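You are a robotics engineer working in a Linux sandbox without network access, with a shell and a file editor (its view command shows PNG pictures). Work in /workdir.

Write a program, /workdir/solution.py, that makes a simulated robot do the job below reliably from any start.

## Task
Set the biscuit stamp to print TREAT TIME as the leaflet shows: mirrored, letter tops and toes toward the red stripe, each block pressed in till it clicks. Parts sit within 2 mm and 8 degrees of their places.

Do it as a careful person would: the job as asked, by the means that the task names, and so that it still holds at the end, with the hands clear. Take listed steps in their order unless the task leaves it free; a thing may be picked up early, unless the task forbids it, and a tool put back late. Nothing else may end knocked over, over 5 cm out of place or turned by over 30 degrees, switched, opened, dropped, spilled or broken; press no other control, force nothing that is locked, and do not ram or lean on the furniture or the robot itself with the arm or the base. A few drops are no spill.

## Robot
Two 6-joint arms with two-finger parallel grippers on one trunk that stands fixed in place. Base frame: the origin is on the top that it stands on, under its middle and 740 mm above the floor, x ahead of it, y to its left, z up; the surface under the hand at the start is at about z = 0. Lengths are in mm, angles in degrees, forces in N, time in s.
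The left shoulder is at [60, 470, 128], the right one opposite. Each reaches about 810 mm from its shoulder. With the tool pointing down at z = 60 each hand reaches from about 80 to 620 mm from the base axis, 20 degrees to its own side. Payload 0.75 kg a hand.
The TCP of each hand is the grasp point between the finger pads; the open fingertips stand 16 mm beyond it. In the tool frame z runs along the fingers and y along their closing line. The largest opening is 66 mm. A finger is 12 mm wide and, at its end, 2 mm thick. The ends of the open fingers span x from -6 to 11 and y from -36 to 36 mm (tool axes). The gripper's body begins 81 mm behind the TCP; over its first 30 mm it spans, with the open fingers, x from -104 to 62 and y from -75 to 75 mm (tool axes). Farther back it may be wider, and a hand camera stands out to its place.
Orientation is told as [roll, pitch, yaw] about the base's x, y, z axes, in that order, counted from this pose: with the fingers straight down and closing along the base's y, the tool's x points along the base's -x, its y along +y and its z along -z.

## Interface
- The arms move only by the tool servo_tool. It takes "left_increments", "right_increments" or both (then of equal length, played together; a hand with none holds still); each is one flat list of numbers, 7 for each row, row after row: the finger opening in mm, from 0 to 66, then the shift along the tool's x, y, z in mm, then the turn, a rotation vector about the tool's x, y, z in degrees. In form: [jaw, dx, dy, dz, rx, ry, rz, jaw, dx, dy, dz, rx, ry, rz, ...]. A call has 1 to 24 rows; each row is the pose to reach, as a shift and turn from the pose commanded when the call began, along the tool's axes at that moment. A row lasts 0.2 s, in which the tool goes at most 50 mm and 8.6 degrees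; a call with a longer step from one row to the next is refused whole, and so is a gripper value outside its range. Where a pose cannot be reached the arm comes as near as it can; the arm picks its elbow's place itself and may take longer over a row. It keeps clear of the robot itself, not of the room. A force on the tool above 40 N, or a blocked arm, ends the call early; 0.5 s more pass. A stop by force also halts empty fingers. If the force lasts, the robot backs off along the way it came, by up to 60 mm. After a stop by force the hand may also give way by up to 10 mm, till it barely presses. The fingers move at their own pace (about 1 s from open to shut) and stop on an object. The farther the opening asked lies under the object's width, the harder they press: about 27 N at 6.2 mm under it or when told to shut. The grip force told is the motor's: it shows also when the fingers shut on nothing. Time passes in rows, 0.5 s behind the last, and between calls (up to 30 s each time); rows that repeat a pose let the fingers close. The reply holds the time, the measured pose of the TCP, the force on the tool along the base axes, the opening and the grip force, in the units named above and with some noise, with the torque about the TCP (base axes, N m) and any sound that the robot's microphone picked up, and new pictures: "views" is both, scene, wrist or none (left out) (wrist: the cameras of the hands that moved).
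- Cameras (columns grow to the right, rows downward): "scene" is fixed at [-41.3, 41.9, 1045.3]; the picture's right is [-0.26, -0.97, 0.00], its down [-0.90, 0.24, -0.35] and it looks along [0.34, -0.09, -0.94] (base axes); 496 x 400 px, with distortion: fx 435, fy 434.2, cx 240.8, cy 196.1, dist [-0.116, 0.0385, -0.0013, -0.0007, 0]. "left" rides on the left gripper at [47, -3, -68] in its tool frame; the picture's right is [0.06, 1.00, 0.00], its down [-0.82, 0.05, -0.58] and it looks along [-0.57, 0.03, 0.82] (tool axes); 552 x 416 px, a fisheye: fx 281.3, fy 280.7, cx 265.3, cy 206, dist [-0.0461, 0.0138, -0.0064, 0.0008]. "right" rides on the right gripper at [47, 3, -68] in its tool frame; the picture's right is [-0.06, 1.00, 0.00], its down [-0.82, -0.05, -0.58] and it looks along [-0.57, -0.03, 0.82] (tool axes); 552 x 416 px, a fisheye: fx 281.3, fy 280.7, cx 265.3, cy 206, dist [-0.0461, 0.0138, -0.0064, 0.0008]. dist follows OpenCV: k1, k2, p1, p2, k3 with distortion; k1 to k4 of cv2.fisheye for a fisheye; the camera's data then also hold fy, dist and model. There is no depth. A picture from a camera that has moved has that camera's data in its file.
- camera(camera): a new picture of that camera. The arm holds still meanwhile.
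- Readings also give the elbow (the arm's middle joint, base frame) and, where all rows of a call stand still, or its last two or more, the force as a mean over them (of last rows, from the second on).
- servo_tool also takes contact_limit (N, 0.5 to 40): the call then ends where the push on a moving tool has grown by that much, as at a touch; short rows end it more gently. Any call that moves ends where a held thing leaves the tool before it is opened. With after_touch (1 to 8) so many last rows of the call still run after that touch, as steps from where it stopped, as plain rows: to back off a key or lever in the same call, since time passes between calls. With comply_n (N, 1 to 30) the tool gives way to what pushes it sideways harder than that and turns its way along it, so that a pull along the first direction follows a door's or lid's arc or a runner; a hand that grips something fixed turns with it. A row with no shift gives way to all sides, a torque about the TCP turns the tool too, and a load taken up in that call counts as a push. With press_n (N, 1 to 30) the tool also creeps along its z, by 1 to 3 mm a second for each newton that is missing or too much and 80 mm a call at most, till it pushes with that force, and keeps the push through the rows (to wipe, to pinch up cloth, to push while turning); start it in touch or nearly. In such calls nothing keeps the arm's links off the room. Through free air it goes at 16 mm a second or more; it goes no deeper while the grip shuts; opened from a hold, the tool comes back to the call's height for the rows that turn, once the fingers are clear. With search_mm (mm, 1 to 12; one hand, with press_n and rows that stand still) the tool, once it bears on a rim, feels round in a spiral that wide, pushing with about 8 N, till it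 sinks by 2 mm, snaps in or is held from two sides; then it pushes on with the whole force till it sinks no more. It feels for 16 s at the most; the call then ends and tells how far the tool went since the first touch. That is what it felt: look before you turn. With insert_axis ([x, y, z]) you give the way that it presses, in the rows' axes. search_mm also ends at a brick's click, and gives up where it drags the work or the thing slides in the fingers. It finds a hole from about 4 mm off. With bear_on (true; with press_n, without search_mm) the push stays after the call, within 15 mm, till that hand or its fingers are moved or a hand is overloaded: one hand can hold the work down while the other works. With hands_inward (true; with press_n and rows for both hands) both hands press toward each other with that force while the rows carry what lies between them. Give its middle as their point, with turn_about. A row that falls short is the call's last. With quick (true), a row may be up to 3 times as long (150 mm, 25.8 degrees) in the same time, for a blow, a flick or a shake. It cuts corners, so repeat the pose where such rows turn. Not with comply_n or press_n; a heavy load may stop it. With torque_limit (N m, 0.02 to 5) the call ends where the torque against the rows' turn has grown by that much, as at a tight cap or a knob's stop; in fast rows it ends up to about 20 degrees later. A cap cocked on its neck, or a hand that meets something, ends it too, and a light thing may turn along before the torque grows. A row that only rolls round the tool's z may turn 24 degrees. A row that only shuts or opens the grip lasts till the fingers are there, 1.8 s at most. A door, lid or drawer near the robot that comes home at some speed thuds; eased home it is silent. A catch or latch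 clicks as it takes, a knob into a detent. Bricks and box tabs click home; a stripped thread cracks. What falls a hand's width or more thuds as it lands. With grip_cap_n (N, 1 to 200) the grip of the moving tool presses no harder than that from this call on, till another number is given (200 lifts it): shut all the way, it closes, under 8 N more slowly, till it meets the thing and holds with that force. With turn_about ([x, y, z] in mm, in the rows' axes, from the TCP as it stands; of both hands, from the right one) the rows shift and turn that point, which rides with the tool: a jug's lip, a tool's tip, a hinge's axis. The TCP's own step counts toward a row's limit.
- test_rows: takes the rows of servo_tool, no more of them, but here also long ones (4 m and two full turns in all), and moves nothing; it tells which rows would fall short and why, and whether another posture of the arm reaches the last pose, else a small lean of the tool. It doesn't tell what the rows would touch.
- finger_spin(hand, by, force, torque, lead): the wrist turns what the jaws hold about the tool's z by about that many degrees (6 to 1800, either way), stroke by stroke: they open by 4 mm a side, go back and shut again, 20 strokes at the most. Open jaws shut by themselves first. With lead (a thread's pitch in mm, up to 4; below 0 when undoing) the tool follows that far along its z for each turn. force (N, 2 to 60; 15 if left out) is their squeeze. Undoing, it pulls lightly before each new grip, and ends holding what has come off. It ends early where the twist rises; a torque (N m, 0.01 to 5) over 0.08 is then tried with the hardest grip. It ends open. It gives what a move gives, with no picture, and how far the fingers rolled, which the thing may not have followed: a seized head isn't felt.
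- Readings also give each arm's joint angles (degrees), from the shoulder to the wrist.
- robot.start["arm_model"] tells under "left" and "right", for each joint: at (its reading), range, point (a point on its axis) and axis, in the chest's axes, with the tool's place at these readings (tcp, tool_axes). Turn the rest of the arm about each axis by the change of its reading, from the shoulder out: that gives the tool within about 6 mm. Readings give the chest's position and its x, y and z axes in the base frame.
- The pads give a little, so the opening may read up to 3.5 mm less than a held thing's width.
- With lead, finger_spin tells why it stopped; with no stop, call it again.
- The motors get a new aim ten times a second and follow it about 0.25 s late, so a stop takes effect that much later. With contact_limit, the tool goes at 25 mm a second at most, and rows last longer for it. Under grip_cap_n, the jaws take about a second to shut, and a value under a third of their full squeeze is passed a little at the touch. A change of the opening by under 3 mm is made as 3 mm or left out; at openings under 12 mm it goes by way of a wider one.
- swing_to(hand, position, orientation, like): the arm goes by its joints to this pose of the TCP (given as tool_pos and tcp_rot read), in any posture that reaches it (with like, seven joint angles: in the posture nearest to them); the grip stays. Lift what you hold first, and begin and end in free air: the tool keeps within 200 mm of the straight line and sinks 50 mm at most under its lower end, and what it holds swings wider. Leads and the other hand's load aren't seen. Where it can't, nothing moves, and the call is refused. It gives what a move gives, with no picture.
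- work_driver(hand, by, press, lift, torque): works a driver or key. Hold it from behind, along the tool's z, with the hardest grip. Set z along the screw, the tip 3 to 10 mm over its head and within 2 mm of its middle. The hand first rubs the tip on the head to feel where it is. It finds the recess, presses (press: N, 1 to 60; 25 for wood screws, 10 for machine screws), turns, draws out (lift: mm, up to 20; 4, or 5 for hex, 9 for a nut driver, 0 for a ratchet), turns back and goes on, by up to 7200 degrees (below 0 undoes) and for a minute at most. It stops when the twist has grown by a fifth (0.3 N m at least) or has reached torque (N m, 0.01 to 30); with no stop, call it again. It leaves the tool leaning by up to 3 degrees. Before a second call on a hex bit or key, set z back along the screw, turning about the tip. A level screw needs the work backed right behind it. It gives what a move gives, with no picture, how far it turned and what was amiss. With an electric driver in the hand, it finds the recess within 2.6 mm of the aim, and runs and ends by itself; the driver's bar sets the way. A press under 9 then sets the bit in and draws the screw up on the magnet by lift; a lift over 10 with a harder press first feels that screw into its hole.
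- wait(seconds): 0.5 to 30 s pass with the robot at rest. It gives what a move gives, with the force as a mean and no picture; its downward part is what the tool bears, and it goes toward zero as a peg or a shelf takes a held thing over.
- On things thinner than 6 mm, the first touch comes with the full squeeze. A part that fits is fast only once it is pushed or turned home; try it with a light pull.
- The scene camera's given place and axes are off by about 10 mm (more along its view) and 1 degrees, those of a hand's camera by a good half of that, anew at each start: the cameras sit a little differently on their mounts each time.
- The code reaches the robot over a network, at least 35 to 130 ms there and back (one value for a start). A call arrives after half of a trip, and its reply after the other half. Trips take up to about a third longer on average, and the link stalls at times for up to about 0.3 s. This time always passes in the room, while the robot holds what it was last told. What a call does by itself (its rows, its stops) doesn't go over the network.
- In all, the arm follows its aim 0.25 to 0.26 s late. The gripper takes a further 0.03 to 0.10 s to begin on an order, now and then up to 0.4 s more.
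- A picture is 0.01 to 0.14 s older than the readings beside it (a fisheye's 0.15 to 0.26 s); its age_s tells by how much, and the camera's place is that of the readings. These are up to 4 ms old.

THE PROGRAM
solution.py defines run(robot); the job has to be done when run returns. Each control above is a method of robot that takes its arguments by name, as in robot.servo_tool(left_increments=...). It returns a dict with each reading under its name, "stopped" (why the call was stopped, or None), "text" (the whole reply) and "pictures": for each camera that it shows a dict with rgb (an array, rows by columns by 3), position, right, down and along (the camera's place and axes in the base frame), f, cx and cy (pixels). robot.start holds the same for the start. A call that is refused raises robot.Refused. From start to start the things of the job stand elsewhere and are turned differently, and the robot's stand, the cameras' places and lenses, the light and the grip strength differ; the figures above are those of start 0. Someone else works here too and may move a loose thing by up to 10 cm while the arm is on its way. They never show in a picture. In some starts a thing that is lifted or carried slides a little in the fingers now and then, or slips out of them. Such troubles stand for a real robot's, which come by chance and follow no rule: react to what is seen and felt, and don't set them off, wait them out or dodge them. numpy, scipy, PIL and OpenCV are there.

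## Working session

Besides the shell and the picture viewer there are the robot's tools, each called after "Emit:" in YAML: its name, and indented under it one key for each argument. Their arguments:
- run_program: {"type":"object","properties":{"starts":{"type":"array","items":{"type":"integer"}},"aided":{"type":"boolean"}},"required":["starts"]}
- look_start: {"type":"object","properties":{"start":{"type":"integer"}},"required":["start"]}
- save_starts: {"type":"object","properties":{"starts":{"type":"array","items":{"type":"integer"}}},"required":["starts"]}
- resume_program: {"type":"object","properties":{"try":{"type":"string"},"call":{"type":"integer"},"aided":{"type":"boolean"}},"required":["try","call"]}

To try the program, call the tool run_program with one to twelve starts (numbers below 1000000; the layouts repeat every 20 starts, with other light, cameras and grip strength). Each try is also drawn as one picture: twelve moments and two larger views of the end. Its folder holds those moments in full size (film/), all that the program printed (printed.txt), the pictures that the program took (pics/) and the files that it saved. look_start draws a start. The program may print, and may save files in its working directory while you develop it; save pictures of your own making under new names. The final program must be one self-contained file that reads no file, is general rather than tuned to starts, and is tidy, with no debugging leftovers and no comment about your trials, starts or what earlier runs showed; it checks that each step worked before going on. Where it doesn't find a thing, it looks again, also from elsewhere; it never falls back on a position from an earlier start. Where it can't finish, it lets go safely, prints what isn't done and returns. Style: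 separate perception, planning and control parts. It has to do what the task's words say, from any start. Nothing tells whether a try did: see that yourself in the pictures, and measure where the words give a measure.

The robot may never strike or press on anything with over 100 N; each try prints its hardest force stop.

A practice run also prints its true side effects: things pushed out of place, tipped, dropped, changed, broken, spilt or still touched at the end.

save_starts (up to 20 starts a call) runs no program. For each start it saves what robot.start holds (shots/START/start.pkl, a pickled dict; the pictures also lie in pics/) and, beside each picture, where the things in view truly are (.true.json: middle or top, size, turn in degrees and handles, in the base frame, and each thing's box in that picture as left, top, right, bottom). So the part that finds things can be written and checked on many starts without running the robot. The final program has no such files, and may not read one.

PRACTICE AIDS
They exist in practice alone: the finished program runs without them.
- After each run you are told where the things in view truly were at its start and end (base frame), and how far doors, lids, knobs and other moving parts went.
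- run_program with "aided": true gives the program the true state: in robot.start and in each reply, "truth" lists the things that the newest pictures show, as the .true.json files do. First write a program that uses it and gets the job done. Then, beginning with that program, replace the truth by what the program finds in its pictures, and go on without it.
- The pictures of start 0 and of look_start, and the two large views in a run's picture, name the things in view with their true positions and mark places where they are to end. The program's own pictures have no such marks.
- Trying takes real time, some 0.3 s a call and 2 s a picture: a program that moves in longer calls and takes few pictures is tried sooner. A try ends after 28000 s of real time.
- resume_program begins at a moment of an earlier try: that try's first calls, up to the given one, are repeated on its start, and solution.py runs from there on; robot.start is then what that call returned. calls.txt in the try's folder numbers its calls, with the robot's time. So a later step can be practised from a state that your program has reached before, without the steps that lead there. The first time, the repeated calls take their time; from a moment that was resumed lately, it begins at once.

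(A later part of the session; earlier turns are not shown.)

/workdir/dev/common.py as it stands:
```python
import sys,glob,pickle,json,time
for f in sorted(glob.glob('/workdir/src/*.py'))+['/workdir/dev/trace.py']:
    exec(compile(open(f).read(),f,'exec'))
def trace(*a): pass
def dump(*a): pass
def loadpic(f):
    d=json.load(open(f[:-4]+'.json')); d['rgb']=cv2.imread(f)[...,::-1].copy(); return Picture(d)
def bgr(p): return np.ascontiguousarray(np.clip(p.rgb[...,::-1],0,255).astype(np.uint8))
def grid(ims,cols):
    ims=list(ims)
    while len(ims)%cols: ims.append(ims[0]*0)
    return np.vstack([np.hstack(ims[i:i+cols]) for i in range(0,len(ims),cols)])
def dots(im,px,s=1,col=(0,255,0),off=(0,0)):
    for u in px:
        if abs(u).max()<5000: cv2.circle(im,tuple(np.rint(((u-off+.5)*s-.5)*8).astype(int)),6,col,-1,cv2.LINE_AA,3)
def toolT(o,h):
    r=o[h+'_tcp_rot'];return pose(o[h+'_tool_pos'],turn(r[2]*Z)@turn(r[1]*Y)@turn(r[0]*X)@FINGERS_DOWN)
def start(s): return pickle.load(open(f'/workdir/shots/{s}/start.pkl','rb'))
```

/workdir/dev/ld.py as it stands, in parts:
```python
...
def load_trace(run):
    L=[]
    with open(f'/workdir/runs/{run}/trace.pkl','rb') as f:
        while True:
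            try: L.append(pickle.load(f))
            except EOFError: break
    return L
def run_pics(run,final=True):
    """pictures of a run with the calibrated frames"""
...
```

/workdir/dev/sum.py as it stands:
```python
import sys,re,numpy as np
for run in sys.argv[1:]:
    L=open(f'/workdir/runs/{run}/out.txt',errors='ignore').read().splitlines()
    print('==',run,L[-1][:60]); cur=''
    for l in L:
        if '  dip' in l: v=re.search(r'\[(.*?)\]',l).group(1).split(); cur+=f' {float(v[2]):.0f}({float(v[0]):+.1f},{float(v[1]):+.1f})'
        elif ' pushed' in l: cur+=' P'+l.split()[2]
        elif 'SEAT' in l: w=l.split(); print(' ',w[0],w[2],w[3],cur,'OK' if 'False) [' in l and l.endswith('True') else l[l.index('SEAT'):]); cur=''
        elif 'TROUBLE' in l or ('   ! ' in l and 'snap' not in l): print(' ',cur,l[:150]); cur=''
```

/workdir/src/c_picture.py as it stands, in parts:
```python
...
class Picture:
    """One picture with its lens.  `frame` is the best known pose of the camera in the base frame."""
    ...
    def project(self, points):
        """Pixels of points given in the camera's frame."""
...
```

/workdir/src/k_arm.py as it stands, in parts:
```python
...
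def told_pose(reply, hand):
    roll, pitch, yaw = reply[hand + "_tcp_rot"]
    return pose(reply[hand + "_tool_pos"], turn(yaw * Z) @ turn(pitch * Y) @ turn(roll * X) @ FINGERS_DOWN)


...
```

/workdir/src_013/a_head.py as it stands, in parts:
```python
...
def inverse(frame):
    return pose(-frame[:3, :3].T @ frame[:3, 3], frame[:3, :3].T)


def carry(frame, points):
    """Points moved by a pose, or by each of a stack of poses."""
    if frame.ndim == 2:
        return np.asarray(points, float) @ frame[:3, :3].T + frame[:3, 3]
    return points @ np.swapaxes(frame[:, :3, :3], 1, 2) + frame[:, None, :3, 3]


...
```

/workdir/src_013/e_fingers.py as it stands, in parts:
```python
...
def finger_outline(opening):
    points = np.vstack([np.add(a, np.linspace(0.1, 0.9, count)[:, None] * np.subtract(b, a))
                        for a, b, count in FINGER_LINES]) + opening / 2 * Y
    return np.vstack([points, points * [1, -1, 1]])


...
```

Emit:
run_program:
  starts: [3,5,6,7,8,9,10,11]

```text
start 3: the program ran to its end; ended at 1063 s after 664 calls; force stops 0; side effects: none; picture: runs/018_start3/film.png
truly, at the start (base frame, mm): type block middle [334.0, 22.0, 21.0], turned 130.0 degrees; type block middle [415.0, 197.0, 21.0], turned 53.0 degrees; type block middle [296.0, -278.0, 21.0], turned -16.0 degrees; type block middle [381.0, -108.0, 21.0], turned 22.0 degrees; type block middle [255.0, 178.0, 21.0], turned 11.0 degrees; type block middle [188.0, -295.0, 21.0], turned 83.0 degrees; type block middle [153.0, 140.0, 12.0], turned -155.0 degrees; type block middle [248.0, -309.0, 21.0], turned 157.0 degrees; type block middle [405.0, -326.0, 21.0], turned -76.0 degrees; type block middle [408.0, -11.0, 21.0], turned -27.0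 degrees; type block middle [426.0, -67.0, 21.0], turned 65.0 degrees; type block middle [454.0, 107.0, 21.0], turned 176.0 degrees; stamp bar middle [283.0, -20.0, 28.0], turned -90.0 degrees; stamp parts board middle [335.0, -20.0, 10.0], turned -90.0 degrees; stamp leaflet middle [659.0, -140.0, 133.0], turned -83.0 degrees; carton leaflet middle [681.0, 310.0, 133.0], turned 90.0 degrees
truly, at the end (base frame, mm): type block middle [282.0, -119.0, 49.0], turned -90.0 degrees; type block middle [282.0, 61.0, 49.0], turned -90.0 degrees; type block middle [282.0, 43.0, 49.0], turned -90.0 degrees; type block middle [282.0, 25.0, 49.0], turned 90.0 degrees; type block middle [282.0, -29.0, 49.0], turned -90.0 degrees; type block middle [282.0, -11.0, 49.0], turned 90.0 degrees; type block middle [282.0, -101.0, 49.0], turned -90.0 degrees; type block middle [282.0, -47.0, 49.0], turned -90.0 degrees; type block middle [282.0, -65.0, 49.0], turned -90.0 degrees; type block middle [282.0, -83.0, 49.0], turned -90.0 degrees; type block middle [282.0, 7.0, 49.0], turned -90.0 degrees; type block middle [282.0, 79.0, 49.0], turned -90.0 degrees
Trying again: there is no clear way for the left arm.
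Trying again: there is no clear way for the left arm.
Trying again: there is no clear way for the left arm.
Trying again: there is no clear way for the left arm.
The stamp is set.

start 5: the program ran to its end; ended at 1094 s after 687 calls; force stops 0; side effects: none; picture: runs/018_start5/film.png
truly, at the start (base frame, mm): type block middle [293.0, -99.0, 21.0], turned 51.0 degrees; type block middle [380.0, 172.0, 21.0], turned 43.0 degrees; type block middle [382.0, -227.0, 21.0], turned 68.0 degrees; type block middle [369.0, -39.0, 21.0], turned -51.0 degrees; type block middle [150.0, 50.0, 21.0], turned -151.0 degrees; type block middle [134.0, -85.0, 21.0], turned 84.0 degrees; type block middle [178.0, -27.0, 21.0], turned 89.0 degrees; type block middle [154.0, -256.0, 21.0], turned 6.0 degrees; type block middle [252.0, -228.0, 21.0], turned 134.0 degrees; type block middle [338.0, -79.0, 21.0], turned 109.0 degrees; type block middle [406.0, 28.0, 21.0], turned -166.0 degrees; type block middle [327.0, 14.0, 21.0], turned 163.0 degrees; stamp parts board middle [285.0, 30.0, 10.0], turned -90.0 degrees; stamp bar middle [233.0, 30.0, 28.0], turned -90.0 degrees; stamp leaflet middle [612.0, -93.0, 133.0], turned -91.0 degrees; carton leaflet middle [631.0, 360.0, 133.0], turned 90.0 degrees
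truly, at the end (base frame, mm): type block middle [233.0, -69.0, 49.0], turned -89.0 degrees; type block middle [232.0, 111.0, 49.0], turned -90.0 degrees; type block middle [232.0, 93.0, 49.0], turned -90.0 degrees; type block middle [232.0, 75.0, 49.0], turned -89.0 degrees; type block middle [232.0, 57.0, 49.0], turned -90.0 degrees; type block middle [233.0, 39.0, 49.0], turned -90.0 degrees; type block middle [233.0, -51.0, 49.0], turned -89.0 degrees; type block middle [233.0, 3.0, 49.0], turned -90.0 degrees; type block middle [233.0, -15.0, 49.0], turned -89.0 degrees; type block middle [233.0, -33.0, 49.0], turned -89.0 degrees; type block middle [233.0, 21.0, 49.0], turned -90.0 degrees; type block middle [232.0, 129.0, 49.0], turned -89.0 degrees
The stamp is set.

start 6: the program ran to its end; ended at 736 s after 540 calls; force stops 0; side effects: none; picture: runs/018_start6/film.png
truly, at the start (base frame, mm): type block middle [361.0, -62.0, 21.0], turned -60.0 degrees; type block middle [297.0, 17.0, 21.0], turned 46.0 degrees; type block middle [364.0, -210.0, 21.0], turned 79.0 degrees; type block middle [343.0, 34.0, 21.0], turned -38.0 degrees; type block middle [121.0, 343.0, 21.0], turned 144.0 degrees; type block middle [81.0, -137.0, 21.0], turned 137.0 degrees; type block middle [126.0, 15.0, 21.0], turned 166.0 degrees; type block middle [110.0, -73.0, 21.0], turned -80.0 degrees; type block middle [226.0, -281.0, 21.0], turned 145.0 degrees; type block middle [334.0, 206.0, 21.0], turned 12.0 degrees; type block middle [315.0, -168.0, 21.0], turned -26.0 degrees; type block middle [263.0, 216.0, 21.0], turned -79.0 degrees; stamp leaflet middle [568.0, -112.0, 133.0], turned -93.0 degrees; stamp parts board middle [235.0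, 30.0, 10.0], turned -90.0 degrees; stamp bar middle [183.0, 30.0, 28.0], turned -90.0 degrees; carton leaflet middle [581.0, 360.0, 133.0], turned 90.0 degrees
truly, at the end (base frame, mm): type block middle [362.0, -62.0, 21.0], turned -60.0 degrees; type block middle [297.0, 17.0, 21.0], turned 46.0 degrees; type block middle [364.0, -210.0, 21.0], turned 79.0 degrees; type block middle [343.0, 33.0, 21.0], turned -38.0 degrees; type block middle [104.0, 259.0, 21.0], turned 176.0 degrees; type block middle [81.0, -137.0, 21.0], turned 137.0 degrees; type block middle [126.0, 15.0, 21.0], turned 166.0 degrees; type block middle [110.0, -73.0, 21.0], turned -80.0 degrees; type block middle [226.0, -281.0, 21.0], turned 145.0 degrees; type block middle [192.0, 10.0, 56.0], turned -91.0 degrees; type block middle [315.0, -169.0, 21.0], turned -26.0 degrees; type block middle [263.0, 216.0, 21.0], turned -79.0 degrees; carton leaflet middle [581.0, 360.0, 133.0], turned 90.0 degrees
Trying again: the block met something on its way down.
Trying again: the block met something on its way down.
Trying again: the block met something on its way down.
Trying again: the block met something on its way down.
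Trying again: the block met something on its way down.
Trying again: the block met something on its way down.
Trying again: the block didn't go into its pocket.
Trying again: the block didn't go into its pocket.
Trying again: the block didn't go into its pocket.
Trying again: the block didn't go into its pocket.
Trying again: the block didn't go into its pocket.
Trying again: the block didn't go into its pocket.
Trying again: the block didn't go into its pocket.
Giving up: dev abort.
Not done: the right block hasn't clicked into pocket 1 (paw), 2 (E), 3 (M), 4 (I), 5 (T), 6 (bone), 7 (T), 8 (A), 9 (E), 10 (R), 11 (T), 12 (paw).

start 7: the program ran to its end; ended at 1059 s after 643 calls; force stops 0; side effects: none; picture: runs/018_start7/film.png
truly, at the start (base frame, mm): type block middle [406.0, 8.0, 21.0], turned -135.0 degrees; type block middle [290.0, -167.0, 21.0], turned 74.0 degrees; type block middle [328.0, -383.0, 21.0], turned -62.0 degrees; type block middle [352.0, 126.0, 21.0], turned -95.0 degrees; type block middle [175.0, -47.0, 21.0], turned -133.0 degrees; type block middle [144.0, -343.0, 21.0], turned 144.0 degrees; type block middle [190.0, 230.0, 21.0], turned 29.0 degrees; type block middle [201.0, -340.0, 21.0], turned 145.0 degrees; type block middle [374.0, -344.0, 21.0], turned 117.0 degrees; type block middle [361.0, -214.0, 21.0], turned 9.0 degrees; type block middle [353.0, 38.0, 21.0], turned -140.0 degrees; type block middle [380.0, -37.0, 21.0], turned -141.0 degrees; stamp bar middle [233.0, -70.0, 28.0], turned -90.0 degrees; stamp parts board middle [285.0, -70.0, 10.0], turned -90.0 degrees; stamp leaflet middle [560.0, -179.0, 133.0], turned -89.0 degrees; carton leaflet middle [631.0, 260.0, 133.0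], turned 90.0 degrees
truly, at the end (base frame, mm): type block middle [232.0, -170.0, 49.0], turned -90.0 degrees; type block middle [232.0, -116.0, 49.0], turned -90.0 degrees; type block middle [232.0, -8.0, 49.0], turned -90.0 degrees; type block middle [232.0, -26.0, 49.0], turned -90.0 degrees; type block middle [232.0, -80.0, 49.0], turned -90.0 degrees; type block middle [232.0, -62.0, 49.0], turned 90.0 degrees; type block middle [232.0, -44.0, 49.0], turned -90.0 degrees; type block middle [232.0, -98.0, 49.0], turned -90.0 degrees; type block middle [232.0, 10.0, 49.0], turned -90.0 degrees; type block middle [232.0, -134.0, 49.0], turned -90.0 degrees; type block middle [232.0, -152.0, 49.0], turned -90.0 degrees; type block middle [232.0, 28.0, 49.0], turned -90.0 degrees; stamp bar middle [232.0, -71.0, 28.0], turned -90.0 degrees
truly, parts that move: brown carton front top flap turns from 90 (shut) to 0 (open) degrees: 0 at the start, 0 to 0 on the way, 0 at the end
The stamp is set.

start 8: the program ran to its end; ended at 973 s after 610 calls; force stops 0; side effects: none; picture: runs/018_start8/film.png
truly, at the start (base frame, mm): type block middle [308.0, -86.0, 21.0], turned 108.0 degrees; type block middle [295.0, 71.0, 21.0], turned -108.0 degrees; type block middle [238.0, -282.0, 21.0], turned -66.0 degrees; type block middle [235.0, 61.0, 21.0], turned -144.0 degrees; type block middle [81.0, 255.0, 21.0], turned 139.0 degrees; type block middle [80.0, -172.0, 21.0], turned -168.0 degrees; type block middle [102.0, 182.0, 21.0], turned -119.0 degrees; type block middle [112.0, 79.0, 21.0], turned -134.0 degrees; type block middle [335.0, -252.0, 21.0], turned -50.0 degrees; type block middle [264.0, 120.0, 21.0],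 turned 15.0 degrees; type block middle [315.0, -5.0, 21.0], turned -111.0 degrees; type block middle [212.0, 195.0, 21.0], turned -91.0 degrees; stamp leaflet middle [543.0, -103.0, 133.0], turned -95.0 degrees; stamp parts board middle [235.0, 30.0, 10.0], turned -90.0 degrees; stamp bar middle [183.0, 30.0, 28.0], turned -90.0 degrees; carton leaflet middle [581.0, 360.0, 133.0], turned 90.0 degrees
truly, at the end (base frame, mm): type block middle [182.0, -68.0, 49.0], turned -90.0 degrees; type block middle [182.0, 112.0, 49.0], turned -90.0 degrees; type block middle [182.0, 94.0, 49.0], turned -90.0 degrees; type block middle [182.0, 76.0, 49.0], turned -90.0 degrees; type block middle [182.0, -50.0, 49.0], turned -90.0 degrees; type block middle [182.0, 40.0, 49.0], turned 90.0 degrees; type block middle [182.0, 22.0, 49.0], turned -90.0 degrees; type block middle [182.0, 4.0, 49.0], turned -90.0 degrees; type block middle [182.0, -14.0, 49.0], turned -90.0 degrees; type block middle [182.0, -32.0, 49.0], turned -90.0 degrees; type block middle [182.0, 58.0, 49.0], turned -90.0 degrees; type block middle [182.0, 130.0, 49.0], turned -90.0 degrees; carton leaflet middle [581.0, 360.0, 133.0], turned 90.0 degrees
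The stamp is set.

start 9: the program ran to its end; ended at 1194 s after 769 calls; force stops 0; side effects: none; picture: runs/018_start9/film.png
truly, at the start (base frame, mm): type block middle [315.0, -144.0, 21.0], turned 49.0 degrees; type block middle [324.0, 26.0, 21.0], turned -166.0 degrees; type block middle [257.0, -384.0, 21.0], turned -75.0 degrees; type block middle [402.0, 4.0, 21.0], turned -80.0 degrees; type block middle [182.0, 115.0, 21.0], turned 72.0 degrees; type block middle [186.0, -407.0, 12.0], turned -93.0 degrees; type block middle [151.0, 172.0, 21.0], turned -125.0 degrees; type block middle [182.0, 61.0, 21.0], turned -2.0 degrees; type block middle [317.0, -345.0, 21.0], turned -127.0 degrees; type block middle [306.0, -19.0, 21.0], turned -56.0 degrees; type block middle [358.0, -119.0, 21.0], turned 134.0 degrees; type block middle [383.0, -56.0, 21.0], turned -110.0 degrees; stamp bar middle [233.0, -70.0, 28.0], turned -90.0 degrees; stamp parts board middle [285.0, -70.0, 10.0], turned -90.0 degrees; stamp leaflet middle [578.0, -274.0, 133.0], turned -92.0 degrees; carton leaflet middle [631.0, 260.0, 133.0], turned 90.0 degrees
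truly, at the end (base frame, mm): type block middle [232.0, -170.0, 49.0], turned -90.0 degrees; type block middle [232.0, 10.0, 49.0], turned -90.0 degrees; type block middle [232.0, -8.0, 49.0], turned -90.0 degrees; type block middle [232.0, -26.0, 49.0], turned -90.0 degrees; type block middle [232.0, -80.0, 49.0], turned -90.0 degrees; type block middle [186.0, -407.0, 12.0], turned -93.0 degrees; type block middle [232.0, -44.0, 49.0], turned -90.0 degrees; type block middle [232.0, -98.0, 49.0], turned -90.0 degrees; type block middle [232.0, -116.0, 49.0], turned -89.0 degrees; type block middle [232.0, -134.0, 49.0], turned -90.0 degrees; type block middle [232.0, -152.0, 49.0], turned -90.0 degrees; type block middle [232.0, 28.0, 49.0], turned -89.0 degrees; stamp leaflet middle [578.0, -274.0, 133.0], turned -92.0 degrees; stamp bar middle [232.0, -71.0, 28.0], turned -90.0 degrees
truly, parts that move: brown carton front top flap turns from 90 (shut) to 0 (open) degrees: 0 at the start, 0 to 0 on the way, 0 at the end
Trying again: the block met something on its way down.
Not done: the right block hasn't clicked into pocket 6 (bone).

start 10: the program ran to its end; ended at 996 s after 620 calls; force stops 0; side effects: none; picture: runs/018_start10/film.png
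truly, at the start (base frame, mm): type block middle [417.0, 181.0, 21.0], turned -42.0 degrees; type block middle [354.0, 33.0, 21.0], turned -157.0 degrees; type block middle [377.0, -252.0, 21.0], turned 43.0 degrees; type block middle [442.0, -19.0, 21.0], turned 98.0 degrees; type block middle [209.0, 42.0, 21.0], turned 15.0 degrees; type block middle [251.0, -235.0, 21.0], turned -23.0 degrees; type block middle [270.0, 284.0, 21.0], turned -50.0 degrees; type block middle [214.0, -182.0, 21.0], turned 66.0 degrees; type block middle [314.0, -288.0, 21.0], turned -131.0 degrees; type block middle [363.0, 230.0, 21.0], turned 177.0 degrees; type block middle [400.0, 3.0, 21.0], turned -107.0 degrees; type block middle [371.0, 189.0, 21.0], turned 121.0 degrees; stamp bar middle [283.0, 30.0, 28.0], turned -90.0 degrees; stamp parts board middle [335.0, 30.0, 10.0], turned -90.0 degrees; stamp leaflet middle [612.0, -101.0, 133.0], turned -90.0 degrees; carton leaflet middle [681.0, 360.0, 133.0], turned 90.0 degrees
truly, at the end (base frame, mm): type block middle [282.0, 129.0, 49.0], turned -90.0 degrees; type block middle [282.0, 111.0, 49.0], turned -90.0 degrees; type block middle [282.0, 93.0, 49.0], turned -90.0 degrees; type block middle [282.0, 75.0, 49.0], turned 90.0 degrees; type block middle [282.0, -51.0, 49.0], turned -90.0 degrees; type block middle [282.0, 39.0, 49.0], turned -90.0 degrees; type block middle [282.0, 57.0, 49.0], turned -90.0 degrees; type block middle [282.0, 3.0, 49.0], turned -90.0 degrees; type block middle [282.0, -15.0, 49.0], turned -90.0 degrees; type block middle [282.0, -33.0, 49.0], turned -90.0 degrees; type block middle [282.0, 21.0, 49.0], turned -90.0 degrees; type block middle [282.0, -69.0, 49.0], turned -91.0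 degrees
The stamp is set.

start 11: the program ran to its end; ended at 1005 s after 635 calls; force stops 0; side effects: none; picture: runs/018_start11/film.png
truly, at the start (base frame, mm): type block middle [366.0, -168.0, 21.0], turned 57.0 degrees; type block middle [367.0, -51.0, 21.0], turned 92.0 degrees; type block middle [246.0, -259.0, 21.0], turned 104.0 degrees; type block middle [400.0, 56.0, 21.0], turned -166.0 degrees; type block middle [103.0, 218.0, 12.0], turned -167.0 degrees; type block middle [149.0, -226.0, 21.0], turned 148.0 degrees; type block middle [162.0, 108.0, 21.0], turned 82.0 degrees; type block middle [140.0, -86.0, 21.0], turned 101.0 degrees; type block middle [364.0, -228.0, 21.0], turned -174.0 degrees; type block middle [261.0, -130.0, 21.0], turned 155.0 degrees; type block middle [381.0, -100.0, 21.0], turned -64.0 degrees; type block middle [383.0, 132.0, 21.0], turned -143.0 degrees; stamp bar middle [233.0, 30.0, 28.0], turned -90.0 degrees; stamp parts board middle [285.0, 30.0, 10.0], turned -90.0 degrees; stamp leaflet middle [605.0, -125.0, 133.0], turned -95.0 degrees
truly, at the end (base frame, mm): type block middle [232.0, -69.0, 49.0], turned -90.0 degrees; type block middle [232.0, -15.0, 49.0], turned -89.0 degrees; type block middle [232.0, 93.0, 49.0], turned -90.0 degrees; type block middle [232.0, 75.0, 49.0], turned -90.0 degrees; type block middle [232.0, -51.0, 49.0], turned -90.0 degrees; type block middle [232.0, 39.0, 49.0], turned 91.0 degrees; type block middle [232.0, 57.0, 49.0], turned -90.0 degrees; type block middle [232.0, 3.0, 49.0], turned -89.0 degrees; type block middle [232.0, 111.0, 49.0], turned -90.0 degrees; type block middle [232.0, -33.0, 49.0], turned -89.0 degrees; type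 block middle [232.0, 21.0, 49.0], turned -90.0 degrees; type block middle [232.0, 129.0, 49.0], turned -90.0 degrees
Trying again: the fingers didn't get round the block.
The stamp is set.
```

```bash
cd /workdir; python dev/sum.py 018_start3 018_start5 018_start7 018_start8 018_start9 018_start10 018_start11; grep -v "identify\|calview" runs/018_start6/out.txt | head -150
```

```text
== 018_start3 1060 -- 12 set 0 sure 0 unsure  cpu 72
  192 8 E  1(-0.3,-0.4) P14 OK
  327 1 E  2(+0.4,-0.4) P14 OK
  390 11 paw  1(-0.3,-0.5) P14 OK
  451 6 T  8(-1.8,+0.8) 2(+0.5,-0.3) P14 P22 OK
  550 7 A  9(-0.6,-1.0) 2(+0.0,-0.2) P14 P22 OK
  614 2 M  9(+1.5,+0.2) 1(+1.0,+0.3) P14 P22 P30 OK
  645 9 R  9(+0.6,+0.0) 2(-0.1,+0.2) P14 OK
  700 4 T  2(-0.1,+0.3) P14 OK
  792 3 I  15(-0.7,+0.2) 11(+0.3,+0.2) 1(+0.2,-0.3) P14 P22 OK
  868 5 bone  7(+0.7,-0.0) 1(+0.1,+0.1) P14 OK
  941 0 paw  8(-1.3,+0.1) 2(-0.2,+0.2) P14 OK
   998 TROUBLE there is no clear way for the left arm
   1002 TROUBLE there is no clear way for the left arm
   1006 TROUBLE there is no clear way for the left arm
   1010 TROUBLE there is no clear way for the left arm
  1060 10 T  7(+0.3,+0.4) 1(+0.2,+0.6) P14 OK
== 018_start5 1090 -- 12 set 0 sure 0 unsure  cpu 66
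  199 9 R  1(+0.2,-0.4) P14 OK
  252 3 I  3(-0.2,+0.0) P14 P22 OK
  313 1 E  0(+0.9,-0.8) P14 OK
  378 8 E  7(+0.3,+0.0) 0(-0.1,-0.6) P14 OK
  434 7 A  10(+0.5,-0.4) 1(+0.2,-0.4) P14 OK
  518 2 M  16(+1.2,-1.1) 15(-0.8,-0.1) 9(-0.3,+0.3) 2(-0.1,+0.4) P14 OK
  631 4 T  9(+0.4,-0.7) 1(-0.4,+0.1) P14 OK
  706 5 bone  10(-0.8,-0.7) 2(+0.3,-0.1) P14 P22 OK
  783 11 paw  1(-0.4,-0.5) P14 OK
  899 6 T  8(+0.6,+0.0) 6(-0.0,+0.7) 6(+0.3,+0.6) 1(+0.2,-0.0) P14 OK
  996 10 T  14(-0.2,+0.0) 9(-0.2,+0.1) 3(+0.0,-0.3) P14 OK
  1090 0 paw  8(-2.0,+1.1) 2(+0.0,-0.2) P14 OK
== 018_start7 1055 -- 12 set 0 sure 0 unsure  cpu 75
  216 7 A  2(-0.0,-0.3) P14 P22 OK
  267 2 M  -1(+0.2,-0.1) OK
  329 3 I  11(-0.5,+0.4) 1(+0.7,-0.2) P14 OK
  403 4 T  8(+0.5,-0.1) 2(+0.2,+0.1) P14 P22 OK
  470 8 E  9(-0.7,-1.3) 1(-0.0,-0.2) P14 OK
  540 9 R  8(-1.3,-0.6) 6(-0.7,-0.3) 6(+0.3,+0.1) 6(-0.5,+0.1) 0(+0.7,-0.3) P14 P22 OK
  611 1 E  9(+0.9,-0.2) 1(-0.1,-0.3) P14 OK
  701 10 T  9(-1.4,-1.0) 1(+0.1,+0.1) P14 P22 OK
  803 0 paw  11(+0.2,+0.3) 1(+0.4,+0.1) P14 P22 OK
  895 11 paw  8(+1.7,+0.2) 1(+0.2,+0.4) P14 OK
  979 6 T  7(-0.9,+0.5) 1(+0.1,+0.1) P14 P22 OK
  1055 5 bone  8(+0.5,+0.4) 0(-0.0,+0.3) P14 P22 OK
== 018_start8 968 -- 12 set 0 sure 0 unsure  cpu 55
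  202 4 T  1(+0.3,-0.2) P14 P22 OK
  271 1 E  1(+0.5,-0.2) P14 OK
  331 11 paw  2(+0.5,-0.0) P14 OK
  390 2 M  8(+0.4,-0.5) 0(+0.1,-0.3) P14 P22 OK
  446 3 I  9(+0.8,+0.4) 1(+0.3,-0.1) P14 P22 OK
  506 5 bone  12(+1.2,-0.1) 2(+0.7,+0.4) P14 OK
  562 8 E  0(-0.7,-0.3) P14 P22 OK
  637 6 T  11(-0.9,-0.0) 6(-0.1,+0.6) 6(-1.0,-0.1) 2(-0.0,-0.1) P14 P22 OK
  698 10 T  11(-0.5,+0.2) 5(-0.1,+0.1) 2(-1.1,+0.5) P14 P22 OK
  792 9 R  14(-1.4,+0.7) 14(-1.4,-0.2) 14(-1.2,-0.1) 11(+0.6,-0.7) 2(-0.3,-0.3) P14 P22 OK
  875 0 paw  9(+2.2,-0.8) 5(+0.4,-0.2) 5(+0.4,-0.1) 5(-0.0,+0.0) 5(-0.2,+0.0) 5(-0.0,+0.1) 5(+0.2,+0.2) 4(-1.4,-0.2) -1(-1.1,+0.1) P14 OK
  968 7 A  6(-0.5,-0.2) 2(+0.8,+0.2) P14 P22 OK
== 018_start9 1194 -- 11 set 1 sure 5 unsure  cpu 86
  204 10 T  1(+0.0,-0.0) P14 OK
  255 2 M  1(-0.3,-0.3) P14 OK
  311 4 T  2(+0.5,-0.2) P14 P22 OK
  436 0 paw  1(+0.4,-0.0) P14 OK
  500 3 I  14(+0.9,+0.3) 14(-0.5,-0.0) 9(+0.3,-0.9) 2(-0.2,-0.3) P14 P22 OK
  583 1 E  14(+0.7,+0.1) 13(-0.4,-0.4) 12(-0.2,+0.2) 1(-0.6,-0.3) P14 P22 OK
  638 8 E  2(+0.9,-0.0) P14 OK
   655 TROUBLE the block met something on its way down
  817 7 A  9(+0.3,-0.3) 1(-0.4,-0.3) P14 P22 OK
  878 6 T  8(-0.3,-0.2) 1(-0.3,-0.3) P14 OK
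  999 9 R  8(-0.2,-0.7) 1(+0.1,+0.4) P14 P22 P30 OK
  1029 11 paw  8(+0.9,-0.4) 1(+0.0,-0.2) P14 OK
== 018_start10 992 -- 12 set 0 sure 0 unsure  cpu 67
  207 3 I  2(+0.5,-0.6) P14 P22 OK
  255 6 T  2(+0.2,-0.1) P14 P22 OK
  318 8 E  1(-0.6,-0.1) P14 OK
  372 5 bone  8(+0.7,+0.2) 1(-0.4,-0.3) P14 OK
  431 1 E  0(-0.5,-0.4) P14 OK
  501 0 paw  10(+1.6,-0.9) 0(+0.3,-0.6) P14 OK
  575 11 paw  2(+0.1,-0.1) P14 OK
  640 9 R  8(-0.3,-0.2) 2(+0.1,-0.0) P14 P22 OK
  730 2 M  7(-0.5,+1.1) 1(-0.2,+0.2) P14 P22 OK
  815 7 A  10(-0.7,-0.5) 2(+0.1,+0.3) P14 P22 OK
  897 4 T  7(+0.2,-0.2) 1(+0.6,+0.1) P14 OK
  992 10 T  11(-0.2,-1.2) 2(+0.1,-0.4) P14 OK
== 018_start11 999 -- 12 set 0 sure 0 unsure  cpu 63
  194 2 M  1(-0.4,+0.3) P14 OK
  274 9 R  1(-0.1,-0.1) P14 P22 OK
  329 6 T  7(-0.3,-0.5) 2(+0.6,+0.1) P14 OK
  389 4 T  1(+0.0,+0.2) P14 P22 OK
  448 5 bone  11(+0.1,-0.1) 2(+0.8,+0.0) P14 P22 OK
  508 8 E  9(+1.7,-0.4) 2(-0.2,-0.3) P14 P22 OK
  573 7 A  11(-0.7,-0.5) 2(+0.3,-0.2) P14 OK
  643 0 paw  1(-0.2,-0.4) P14 OK
  728 1 E  9(-0.7,+0.0) 1(+0.1,-0.0) P14 OK
  804 11 paw  2(-0.1,-0.6) P14 OK
  878 3 I  10(+0.5,-0.2) 1(+0.8,-0.2) P14 P22 OK
   903 TROUBLE the fingers didn't get round the block
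  999 10 T  6(+0.6,+0.9) 2(+0.0,+0.2) P14 OK
41 cal left [-0.   -1.    0.12 -1.08  0.94  2.21  0.26  0.3   0.34] [184.65  33.97  43.  ] -91.34
75 cal right [ 0.79  1.05 -0.7  -4.16 -0.76  3.56  0.03 -0.82  0.18] [191.12  27.56  43.  ] -90.73
75 -- 0 set 0 sure 0 unsure  cpu 10
104 -- 0 set 0 sure 14 unsure  cpu 10
108 -- 0 set 1 sure 13 unsure  cpu 11
111 -- 0 set 2 sure 12 unsure  cpu 12
114 -- 0 set 3 sure 11 unsure  cpu 12
117 -- 0 set 5 sure 9 unsure  cpu 13
127 -- 0 set 6 sure 8 unsure  cpu 13
130 -- 0 set 8 sure 6 unsure  cpu 14
133 -- 0 set 9 sure 5 unsure  cpu 14
137 -- 0 set 10 sure 4 unsure  cpu 16
140 -- 0 set 11 sure 3 unsure  cpu 16
151 -- 0 set 11 sure 3 unsure  cpu 17
155 -- 0 set 11 sure 3 unsure  cpu 18
168 -- 0 set 12 sure 2 unsure  cpu 19
168 PLAN left flat None [337.34 201.44  19.6 ] width 24.0 lean -40 yaw 10 att 0
180   refit [346.28 207.52  19.87] moved [8.94 6.08 0.28] 6.62 rating -0.31 0.4
180 -- 0 set 11 sure 2 unsure  cpu 20
184 -- 0 set 12 sure 1 unsure  cpu 21
184 PLAN left flat None [343.33 210.49  19.84] width 24.0 lean -40 yaw 11 att 1
188   refit [347.4  209.06  23.39] moved [ 4.07 -1.44  3.55] 0.65 rating 0.92 0.97
188   glyph ('R', False) [(0.9, 'R', 0), (0.58, 'M', 1)] e 0.81
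194   at [ 0.11 -1.05  2.25] 0.48 F [-4.3  5.  12.8] op 39.3 0.0
195   at [ 0.42 -3.58  2.13] 0.87 F [ 0.5 -3.8  4.3] op 22.8 33.0
197 -- 0 set 11 sure 0 unsure held cpu 22
197   held [ 2.69 -0.34 14.76] moved [-2.06 -0.34  0.01] [-0.28 17.06  0.33] rating 0.39 0.49
197   glyph None [(0.48, 'M', 0), (0.45, 'M', 1)] e 0.91
197  SETDOWN upright [272.39 126.53  26.5 ] lean 40 yaw 40 onward True cost 74.02
203   held [ 5.49 -0.92 13.15] moved [ 0.73 -0.92 -1.6 ] [-0.26  2.84  0.44] rating 0.81 0.46
203   glyph None [(0.48, 'M', 0), (0.43, 'M', 1)] e 0.91
207   at [ 0.08  0.3  -0.31] 0.24 F [1.6 0.  2.7] op 22.8 33.5
209 -- 0 set 12 sure 0 unsure  cpu 24
209 PLAN left upright R [272.49 126.83  26.5 ] width 24.0 lean 0 yaw 40 att 2
214   refit [277.78 129.84  27.56] moved [5.29 3.02 1.06] 0.58 rating 0.14 0.4
214   glyph ('R', False) [(0.96, 'R', 0), (0.6, 'M', 1)] e 0.92
217   at [-0.55 -0.27  0.33] 0.08 F [ 0.1 -0.6  2.3] op 39.9 0.0
218   at [-0.7  -0.12  0.22] 0.07 F [-0.3  1.9  0.3] op 22.8 33.0
219 -- 0 set 11 sure 0 unsure held cpu 25
220   held [ 1.71  0.23 19.99] moved [-1.17  0.23  6.77] [-0.16 -5.87  0.45] rating 0.61 0.48
220   glyph None [(0.48, 'M', 0), (0.48, 'M', 1)] e 0.89
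226   held [ 2.    0.26 19.57] moved [-0.88  0.26  6.35] [-0.11 -6.27  0.43] rating 0.65 0.5
226   glyph None [(0.5, 'M', 0), (0.49, 'M', 1)] e 0.89
226   bar [ 2.33 -2.62 -0.52 -0.01  0.09 -0.09] 0.52 64 marks (0, 0) rating 4
229   bar [-48.85   2.37   0.77  -0.04  -0.13  -0.31] 1.0 182 marks (0, 0) rating 182
229 -- 0 set 11 sure 0 unsure held cpu 26
230   held [3.34 2.16 7.16] moved [ 0.46  2.16 -6.06] [0.05 9.81 0.06] rating 0.57 0.38
230   glyph None [(0.49, 'M', 0), (0.48, 'M', 1)] e 0.89
233   held [ 1.83  0.4  19.87] moved [-1.05  0.4   6.65] [-0.12 -5.67  0.35] rating 0.59 0.51
233   glyph None [(0.49, 'M', 0), (0.48, 'M', 1)] e 0.89
233   bar [-1.65  0.89 -0.88  0.01  0.08  0.21] 0.75 86 marks (0, 0) rating 58
233 -- 0 set 11 sure 0 unsure held cpu 27
234   held [5.06 2.23 6.89] moved [ 2.18  2.23 -6.33] [-0.35  0.65  0.38] rating 0.96 0.55
234   glyph ('R', False) [(0.79, 'R', 0), (0.48, 'M', 1)] e 0.88
234  SETDOWN upright [271.88  86.53  26.5 ] lean -1 yaw -80 onward True cost 27.56
237   mark [-0.01  0.23]
237   glyph ('R', False) [(0.79, 'R', 0), (0.49, 'M', 1)] e 0.88
240 TROUBLE the block met something on its way down
242 -- 0 set 11 sure 1 unsure held cpu 27
243   mark [-0.01  0.23]
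243   glyph ('R', False) [(0.8, 'R', 0), (0.5, 'M', 1)] e 0.88
243  SETDOWN upright [271.88  86.53  26.5 ] lean -1 yaw -80 onward True cost 16.81
245   mark [ 0. -0.]
245   glyph ('R', False) [(0.8, 'R', 0), (0.5, 'M', 1)] e 0.88
248 TROUBLE the block met something on its way down
251 -- 0 set 11 sure 1 unsure held cpu 27
252   mark [-0.  0.]
252   glyph ('R', False) [(0.8, 'R', 0), (0.5, 'M', 1)] e 0.88
252  SETDOWN upright [271.88  86.53  26.5 ] lean -1 yaw -80 onward True cost 16.85
254   mark [ 0. -0.]
254   glyph ('R', False) [(0.8, 'R', 0), (0.5, 'M', 1)] e 0.88
256 TROUBLE the block met something on its way down
259 -- 0 set 11 sure 1 unsure held cpu 28
260   mark [-0.  0.]
260   glyph ('R', False) [(0.81, 'R', 0), (0.5, 'M', 1)] e 0.88
260  SETDOWN upright [271.88  86.53  26.5 ] lean -1 yaw -80 onward True cost 16.76
262   mark [ 0. -0.]
262   glyph ('R', False) [(0.81, 'R', 0), (0.5, 'M', 1)] e 0.88
265 TROUBLE the block met something on its way down
267 -- 0 set 11 sure 1 unsure held cpu 28
268   mark [-0.01  0.23]
268   glyph ('R', False) [(0.81, 'R', 0), (0.51, 'M', 1)] e 0.88
268  SETDOWN upright [271.88  86.53  26.5 ] lean -1 yaw -80 onward True cost 16.66
270   mark [-0. -0.]
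270   glyph ('R', False) [(0.81, 'R', 0), (0.51, 'M', 1)] e 0.88
273 TROUBLE the block met something on its way down
276 -- 0 set 11 sure 1 unsure held cpu 28
277   mark [0. 0.]
277   glyph ('R', False) [(0.81, 'R', 0), (0.5, 'M', 1)] e 0.88
277  SETDOWN upright [271.88  86.53  26.5 ] lean -1 yaw -80 onward True cost 16.73
279   mark [0. 0.]
279   glyph ('R', False) [(0.81, 'R', 0), (0.5, 'M', 1)] e 0.88
282 TROUBLE the block met something on its way down
284 -- 0 set 11 sure 1 unsure held cpu 28
285   mark [-0.01  0.23]
285   glyph ('R', False) [(0.81, 'R', 0), (0.51, 'M', 1)] e 0.88
298 -- 0 set 11 sure 1 unsure  cpu 28
300   glyph ('R', True) [(0.98, 'R', 1), (0.59, 'M', 0)] e 0.88
300 -- 0 set 12 sure 0 unsure  cpu 29
300 PLAN left upright R [274.65  76.6   27.74] width 24.0 lean 0 yaw -82 att 0
303   refit [274.31  78.8   25.89] moved [-0.34  2.2  -1.85] 1.47 rating 0.98 0.99
303   glyph ('R', False) [(0.97, 'R', 0), (0.55, 'M', 1)] e 0.95
306   at [ 0.66 -0.27  0.25] 0.16 F [ 0.2 -0.6  3.6] op 39.9 0.0
307   at [ 1.03 -0.27 -0.01] 0.27 F [ 1.5 -3.7  0.8] op 22.8 32.9
309 -- 0 set 11 sure 0 unsure held cpu 29
309   held [4.54 2.53 8.63] moved [ 0.61  2.53 -4.36] [-0.    1.72  0.41] rating 0.88 0.48
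309   glyph None [(0.5, 'M', 0), (0.48, 'M', 1)] e 0.89
312   held [6.46 1.98 5.68] moved [ 2.52  1.98 -7.3 ] [-0.09 -2.38  0.23] rating 0.99 0.5
312   glyph None [(0.48, 'M', 0), (0.46, 'M', 1)] e 0.89
312   bar [-1.17  0.44 -1.19  0.    0.16  0.21] 0.82 94 marks (0, 0) rating 74
321   at [ 0.34 -0.09  0.14] 0.35 F [ 0.5 -1.3 -0.2] op 22.8 33.4
322   dip [-1.01  0.27  8.87] F [-4.  11.2 14.7] clicked False
325   at [ 0.18  0.19 -0.54] 0.36 F [-0.1 -2.8 -2.3] op 22.8 32.9
327   dip [-1.    0.23  8.88] F [-1.2  4.7 12.7] clicked False
329   at [-0.44  0.06 -0.57] 0.25 F [ 0.6 -2.  -3.5] op 22.8 32.7
330   dip [-0.74  0.14  8.73] F [-2.6  9.2 13.2] clicked False
331   at [-0.31 -0.08 -0.88] 0.16 F [ 1.4 -2.6 -3.7] op 22.8 33.3
333   dip [-0.49 -0.25  8.92] F [-2.3  8.7 13.3] clicked False
334   at [-0.35 -0.32  0.  ] 0.02 F [ 3.1 -9.5 -2.1] op 22.8 32.9
335   dip [-0.2  -0.39  8.69] F [-1.4  6.9 11.4] clicked False
336   at [-0.18 -0.   -1.18] 0.24 F [ 1.2 -6.5 -3. ] op 22.8 33.2
338   dip [-0.66  0.27  8.78] F [-1.9  5.  10.6] clicked False
340   at [-0.32 -0.27  0.4 ] 0.08 F [-0.6 -0.9 -1.8] op 22.8 33.4
341   dip [-0.23 -0.14  8.63] F [-1.1  3.8 11.8] clicked False
346   at [-0.02 -0.39  0.36] 0.16 F [ 1.1 -4.4 -1.8] op 22.8 32.9
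348   dip [ 0.5  -0.07  8.72] F [-2.2  6.  10. ] clicked False
353   at [-0.08 -0.34  0.88] 0.36 F [-1.6  4.6  0. ] op 22.8 32.9
354   dip [0.08 0.75 8.71] F [-1.1  3.  14. ] clicked False
360   at [ 0.51 -0.38  1.56] 0.23 F [0.  0.6 1.7] op 22.8 33.2
361   dip [-0.11 -0.13  8.68] F [-2.   8.8 15.5] clicked False
361 TROUBLE the block didn't go into its pocket
364 -- 0 set 11 sure 0 unsure held cpu 31
364   held [6.47 2.   6.57] moved [ 2.53  2.   -6.42] [-0.18 -3.95  0.5 ] rating 0.9 0.49
364   glyph None [(0.51, 'R', 0), (0.5, 'M', 1)] e 0.89
367   mark [ 0. -0.]
367   glyph None [(0.51, 'R', 0), (0.5, 'M', 1)] e 0.89
367   bar [ 0.14  0.86 -0.96  0.03  0.16  0.01] 0.8 90 marks (0, 0) rating 67
374   at [-0.82 -0.6  -0.13] 0.32 F [ 2.7 -4.   1.8] op 22.8 32.5
375   dip [-0.78 -0.82  8.15] F [-1.4  3.8 16.4] clicked False
377   at [ 0.09 -0.05 -1.47] 0.27 F [ 2.7 -7.3 -2.2] op 22.8 32.5
378   dip [-0.09  0.2   8.2 ] F [-2.4  5.2 12.5] clicked False
384   at [-0.53 -0.57  1.5 ] 0.38 F [ 0.1 -0.7  2.7] op 22.8 32.7
385   dip [-0.42 -0.92  8.1 ] F [-3.1  7.6 14.9] clicked False
387   at [-0.09 -0.31 -1.13] 0.15 F [  2.1 -10.5  -0.7] op 22.8 33.1
389   dip [-0.42 -0.22  8.34] F [-2.3  5.4 13.4] clicked False
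394   at [-0.07 -0.72  0.55] 0.48 F [ 1.9 -4.2  0.5] op 22.8 32.8
395   dip [0.06 0.08 8.29] F [-2.   6.  12.8] clicked False
400   at [-0.21  0.4   0.43] 0.27 F [ 1.7 -3.  -0.7] op 22.8 33.5
401   dip [ 0.9  -0.23  7.99] F [-2.2  9.  13.6] clicked False
403   at [-0.04 -0.14 -0.21] 0.27 F [-0.8  3.1 -2.2] op 22.8 33.2
```

View /workdir/runs/018_start6/film.png

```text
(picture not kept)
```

```bash
cd /workdir && head -24 runs/018_start6/out.txt; for s in 3 5 7 8 9 10 11; do grep " cal " runs/018_start$s/out.txt; done; python - <<'E'
exec(open('/workdir/dev/ld.py').read())
for s in (3,5,6,7,8,9,10,11):
    L=load_trace(f'018_start{s}'); st=[d for t,d in L if t=='start'][0]
    for h in('left','right'):
        c=[d for t,d in L if t=='call' and d['hand']==h]
        told=inverse(told_pose(st,h))@Picture(dict(st['pictures'][h],rgb=np.zeros((416,552,3)))).told
        ms=[]
        for d in c:
            m=(inverse(told)@d['mount'])[:3,3].round(1)
            if not ms or (ms[-1]!=m).any(): ms.append(m)
        print(s,h,ms)
E
```

```text
15 calview left [-1.65  9.26 -7.19 -0.64 -0.74 -5.04] 0.99 425
18 calview left [ 3.21  6.88 -0.07 -1.29 -0.87  0.64] 0.86 317
21 calview left [ 4.58 -1.16 -0.6   0.19  0.12 -0.25] 0.99 390
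24 calview left [ 3.24 -9.86 -2.78 -0.09 -0.01 -0.17] 0.94 403
29 calview left [-5.46 -2.38 -1.63  0.86 -0.64  0.  ] 1.0 327
32 calview left [-3.05 -5.16  0.12  1.89 -0.69 -0.07] 1.0 226
37 calview left [-0.15  5.02  2.12 -0.03 -1.24 -0.14] 0.89 244
41 calview left [-1.88 -5.75  1.42 -0.6  -2.21  0.06] 0.97 384
41 cal left [-0.   -1.    0.12 -1.08  0.94  2.21  0.26  0.3   0.34] [184.65  33.97  43.  ] -91.34
52 calview right [  9.88 -14.03   5.31  -5.31   0.47   3.34] 1.0 426
55 calview right [-0.53  2.15  0.29 -0.2   0.34 -0.07] 1.0 271
59 calview right [-0.23  0.57 -0.59 -0.18  0.04  0.09] 0.99 401
61 calview right [-1.41  1.98  0.98 -0.79  0.14  0.02] 0.96 413
67 calview right [-1.01  0.34  1.46  0.02  0.26 -0.02] 1.0 401
70 calview right [-0.58 -0.25  0.32  0.78  0.2   0.02] 0.99 242
75 calview right [ 1.78  0.21 -1.45 -0.36 -0.4   0.26] 1.0 384
75 cal right [ 0.79  1.05 -0.7  -4.16 -0.76  3.56  0.03 -0.82  0.18] [191.12  27.56  43.  ] -90.73
75 -- 0 set 0 sure 0 unsure  cpu 10
104 -- 0 set 0 sure 14 unsure  cpu 10
108   identify [ 96.41 250.49] flat [104.71 253.46  22.1 ] 0.96 whole True
108 -- 0 set 1 sure 13 unsure  cpu 11
111   identify [335.91 193.47] inverted [337.05 198.56  19.5 ] 0.95 whole False
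111   identify [268.41 208.47] flat [267.68 211.8   19.62] 0.98 whole True
111 -- 0 set 2 sure 12 unsure  cpu 12
42 cal left [ 0.   -0.28  0.09  5.07 -0.12 -0.46  0.1  -0.03  0.11] [270.28 -29.73  43.  ] -91.64
78 cal right [ 0.26 -0.45  0.62 -1.22 -1.61 -3.1   0.09  0.48 -0.19] [286.87 -21.79  43.  ] -89.91
41 cal left [-0.    0.1  -0.35  2.25 -1.19 -3.05 -0.56 -0.3   0.02] [232.44  24.93  43.  ] -90.66
78 cal right [-0.13  0.19  0.1  -1.44  1.35 -1.55 -0.52 -0.33 -0.32] [234.13  25.61  43.  ] -90.44
42 cal left [-0.    0.24  0.01 -3.   -0.92 -0.29  0.04  0.07  0.08] [244.84 -63.62  43.  ] -89.06
80 cal right [-0.17  0.49 -0.53  0.33  0.95  2.17 -0.4   0.31 -0.03] [232.04 -68.58  43.  ] -90.24
42 cal left [-0.    0.45  0.08 -4.33  1.46 -3.05  0.27 -0.33  0.17] [187.35  37.66  43.  ] -88.61
75 cal right [ 0.31 -0.12 -0.13  1.4  -0.93 -1.52 -0.2   0.08 -0.18] [179.91  33.82  43.  ] -89.51
42 cal left [ 0.    0.77 -1.38 -0.87 -3.29  2.64 -0.58 -0.06 -0.38] [249.51 -71.32  43.  ] -89.77
79 cal right [-1.92 -0.7   0.91  2.46 -0.16 -0.31 -0.7  -0.34 -0.12] [239.04 -74.31  43.  ] -91.02
40 cal left [-0.    0.12 -0.13 -2.61  1.33  0.61  0.27  0.95  0.01] [285.39  35.35  43.  ] -89.23
77 cal right [ 0.25  0.02 -0.31  0.63 -0.23  0.63  0.35 -0.68  0.05] [280.99  32.61  43.  ] -89.74
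40 cal left [-0.    0.58 -0.46 -2.56 -4.51  2.21 -0.25  0.21 -0.16] [257.56  32.31  43.  ] -88.91
75 cal right [-0.74  0.11  0.07 -0.71 -0.02 -2.16 -0.41 -0.35 -0.37] [241.65  25.43  43.  ] -90.98
3 left [array([0., 0., 0.]), array([ 2.1, -0.8, -7.9]), array([ 2.1, -0.9, -7.4])]
3 right [array([0., 0., 0.]), array([  7.4,  -6.2, -14.8]), array([  7.5,  -6.2, -15. ])]
5 left [array([0., 0., 0.]), array([ 0.6,  3.4, -9.7]), array([ 0.6,  3.5, -9.8])]
5 right [array([0., 0., 0.]), array([-2.4,  7.7, -8.3]), array([-2.4,  7.7, -8.1])]
6 left [array([0., 0., 0.]), array([ 3.2,  0.3, 12.9]), array([ 3.2,  0.4, 12.7])]
6 right [array([0., 0., 0.]), array([  1.8,   3.9, -15.8]), array([  1.8,   3.9, -15.9])]
7 left [array([0., 0., 0.]), array([ 1.8, -2.6,  7.7])]
7 right [array([0., 0., 0.]), array([ 0.1,  1.1, 15.4]), array([ 0.1,  1.2, 15.3])]
8 left [array([0., 0., 0.]), array([-4.6,  2.8,  2.1]), array([-4.6,  2.8,  1.9])]
8 right [array([0., 0., 0.]), array([ 1.3,  1. , 16.2])]
9 left [array([0., 0., 0.]), array([-1.1, -1. ,  3.4]), array([-1. , -0.8,  3.3])]
9 right [array([0., 0., 0.]), array([-0.4, -3.4,  0.2]), array([-0.3, -3.8,  1.3])]
10 left [array([0., 0., 0.]), array([ 5.1, -0.8, 10.7]), array([ 5.1, -0.9, 10.8])]
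10 right [array([0., 0., 0.]), array([-2.9,  1.8,  0.2])]
11 left [array([0., 0., 0.]), array([  2.8,  -5.1, -12.4])]
11 right [array([0., 0., 0.]), array([ 1.7,  3.1, -4.5]), array([ 1.7,  3.1, -4.9])]
```

```bash
cd /workdir && cat dev/common.py && python - <<'E'
exec(open('/workdir/dev/ld.py').read())
P=run_pics('018_start6')
P=[p for p in P if p.hand=='left']
ims=[]
for p in (P[1],P[3]):
    im=cv2.resize(bgr(p),None,fx=1.5,fy=1.5,interpolation=cv2.INTER_CUBIC)
    for u in p.project(carry(inverse(p.call['mount']),finger_outline(p.opening))): cv2.circle(im,tuple(int(v) for v in np.rint(((u+.5)*1.5-.5)*8)),8,(0,255,0),-1,cv2.LINE_AA,3)
    ims.append(im); print(p.opening)
cv2.imwrite('v/a.png',np.hstack(ims))
E
```

```text
import sys,glob,pickle,json,time
for f in sorted(glob.glob('/workdir/src/*.py'))+['/workdir/dev/trace.py']:
    exec(compile(open(f).read(),f,'exec'))
def trace(*a): pass
def dump(*a): pass
def loadpic(f):
    d=json.load(open(f[:-4]+'.json')); d['rgb']=cv2.imread(f)[...,::-1].copy(); return Picture(d)
def bgr(p): return np.ascontiguousarray(np.clip(p.rgb[...,::-1],0,255).astype(np.uint8))
def grid(ims,cols):
    ims=list(ims)
    while len(ims)%cols: ims.append(ims[0]*0)
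    return np.vstack([np.hstack(ims[i:i+cols]) for i in range(0,len(ims),cols)])
def dots(im,px,s=1,col=(0,255,0),off=(0,0)):
    for u in px:
        if abs(u).max()<5000: cv2.circle(im,tuple(np.rint(((u-off+.5)*s-.5)*8).astype(int)),6,col,-1,cv2.LINE_AA,3)
def toolT(o,h):
    r=o[h+'_tcp_rot'];return pose(o[h+'_tool_pos'],turn(r[2]*Z)@turn(r[1]*Y)@turn(r[0]*X)@FINGERS_DOWN)
def start(s): return pickle.load(open(f'/workdir/shots/{s}/start.pkl','rb'))
66.0
66.0
```

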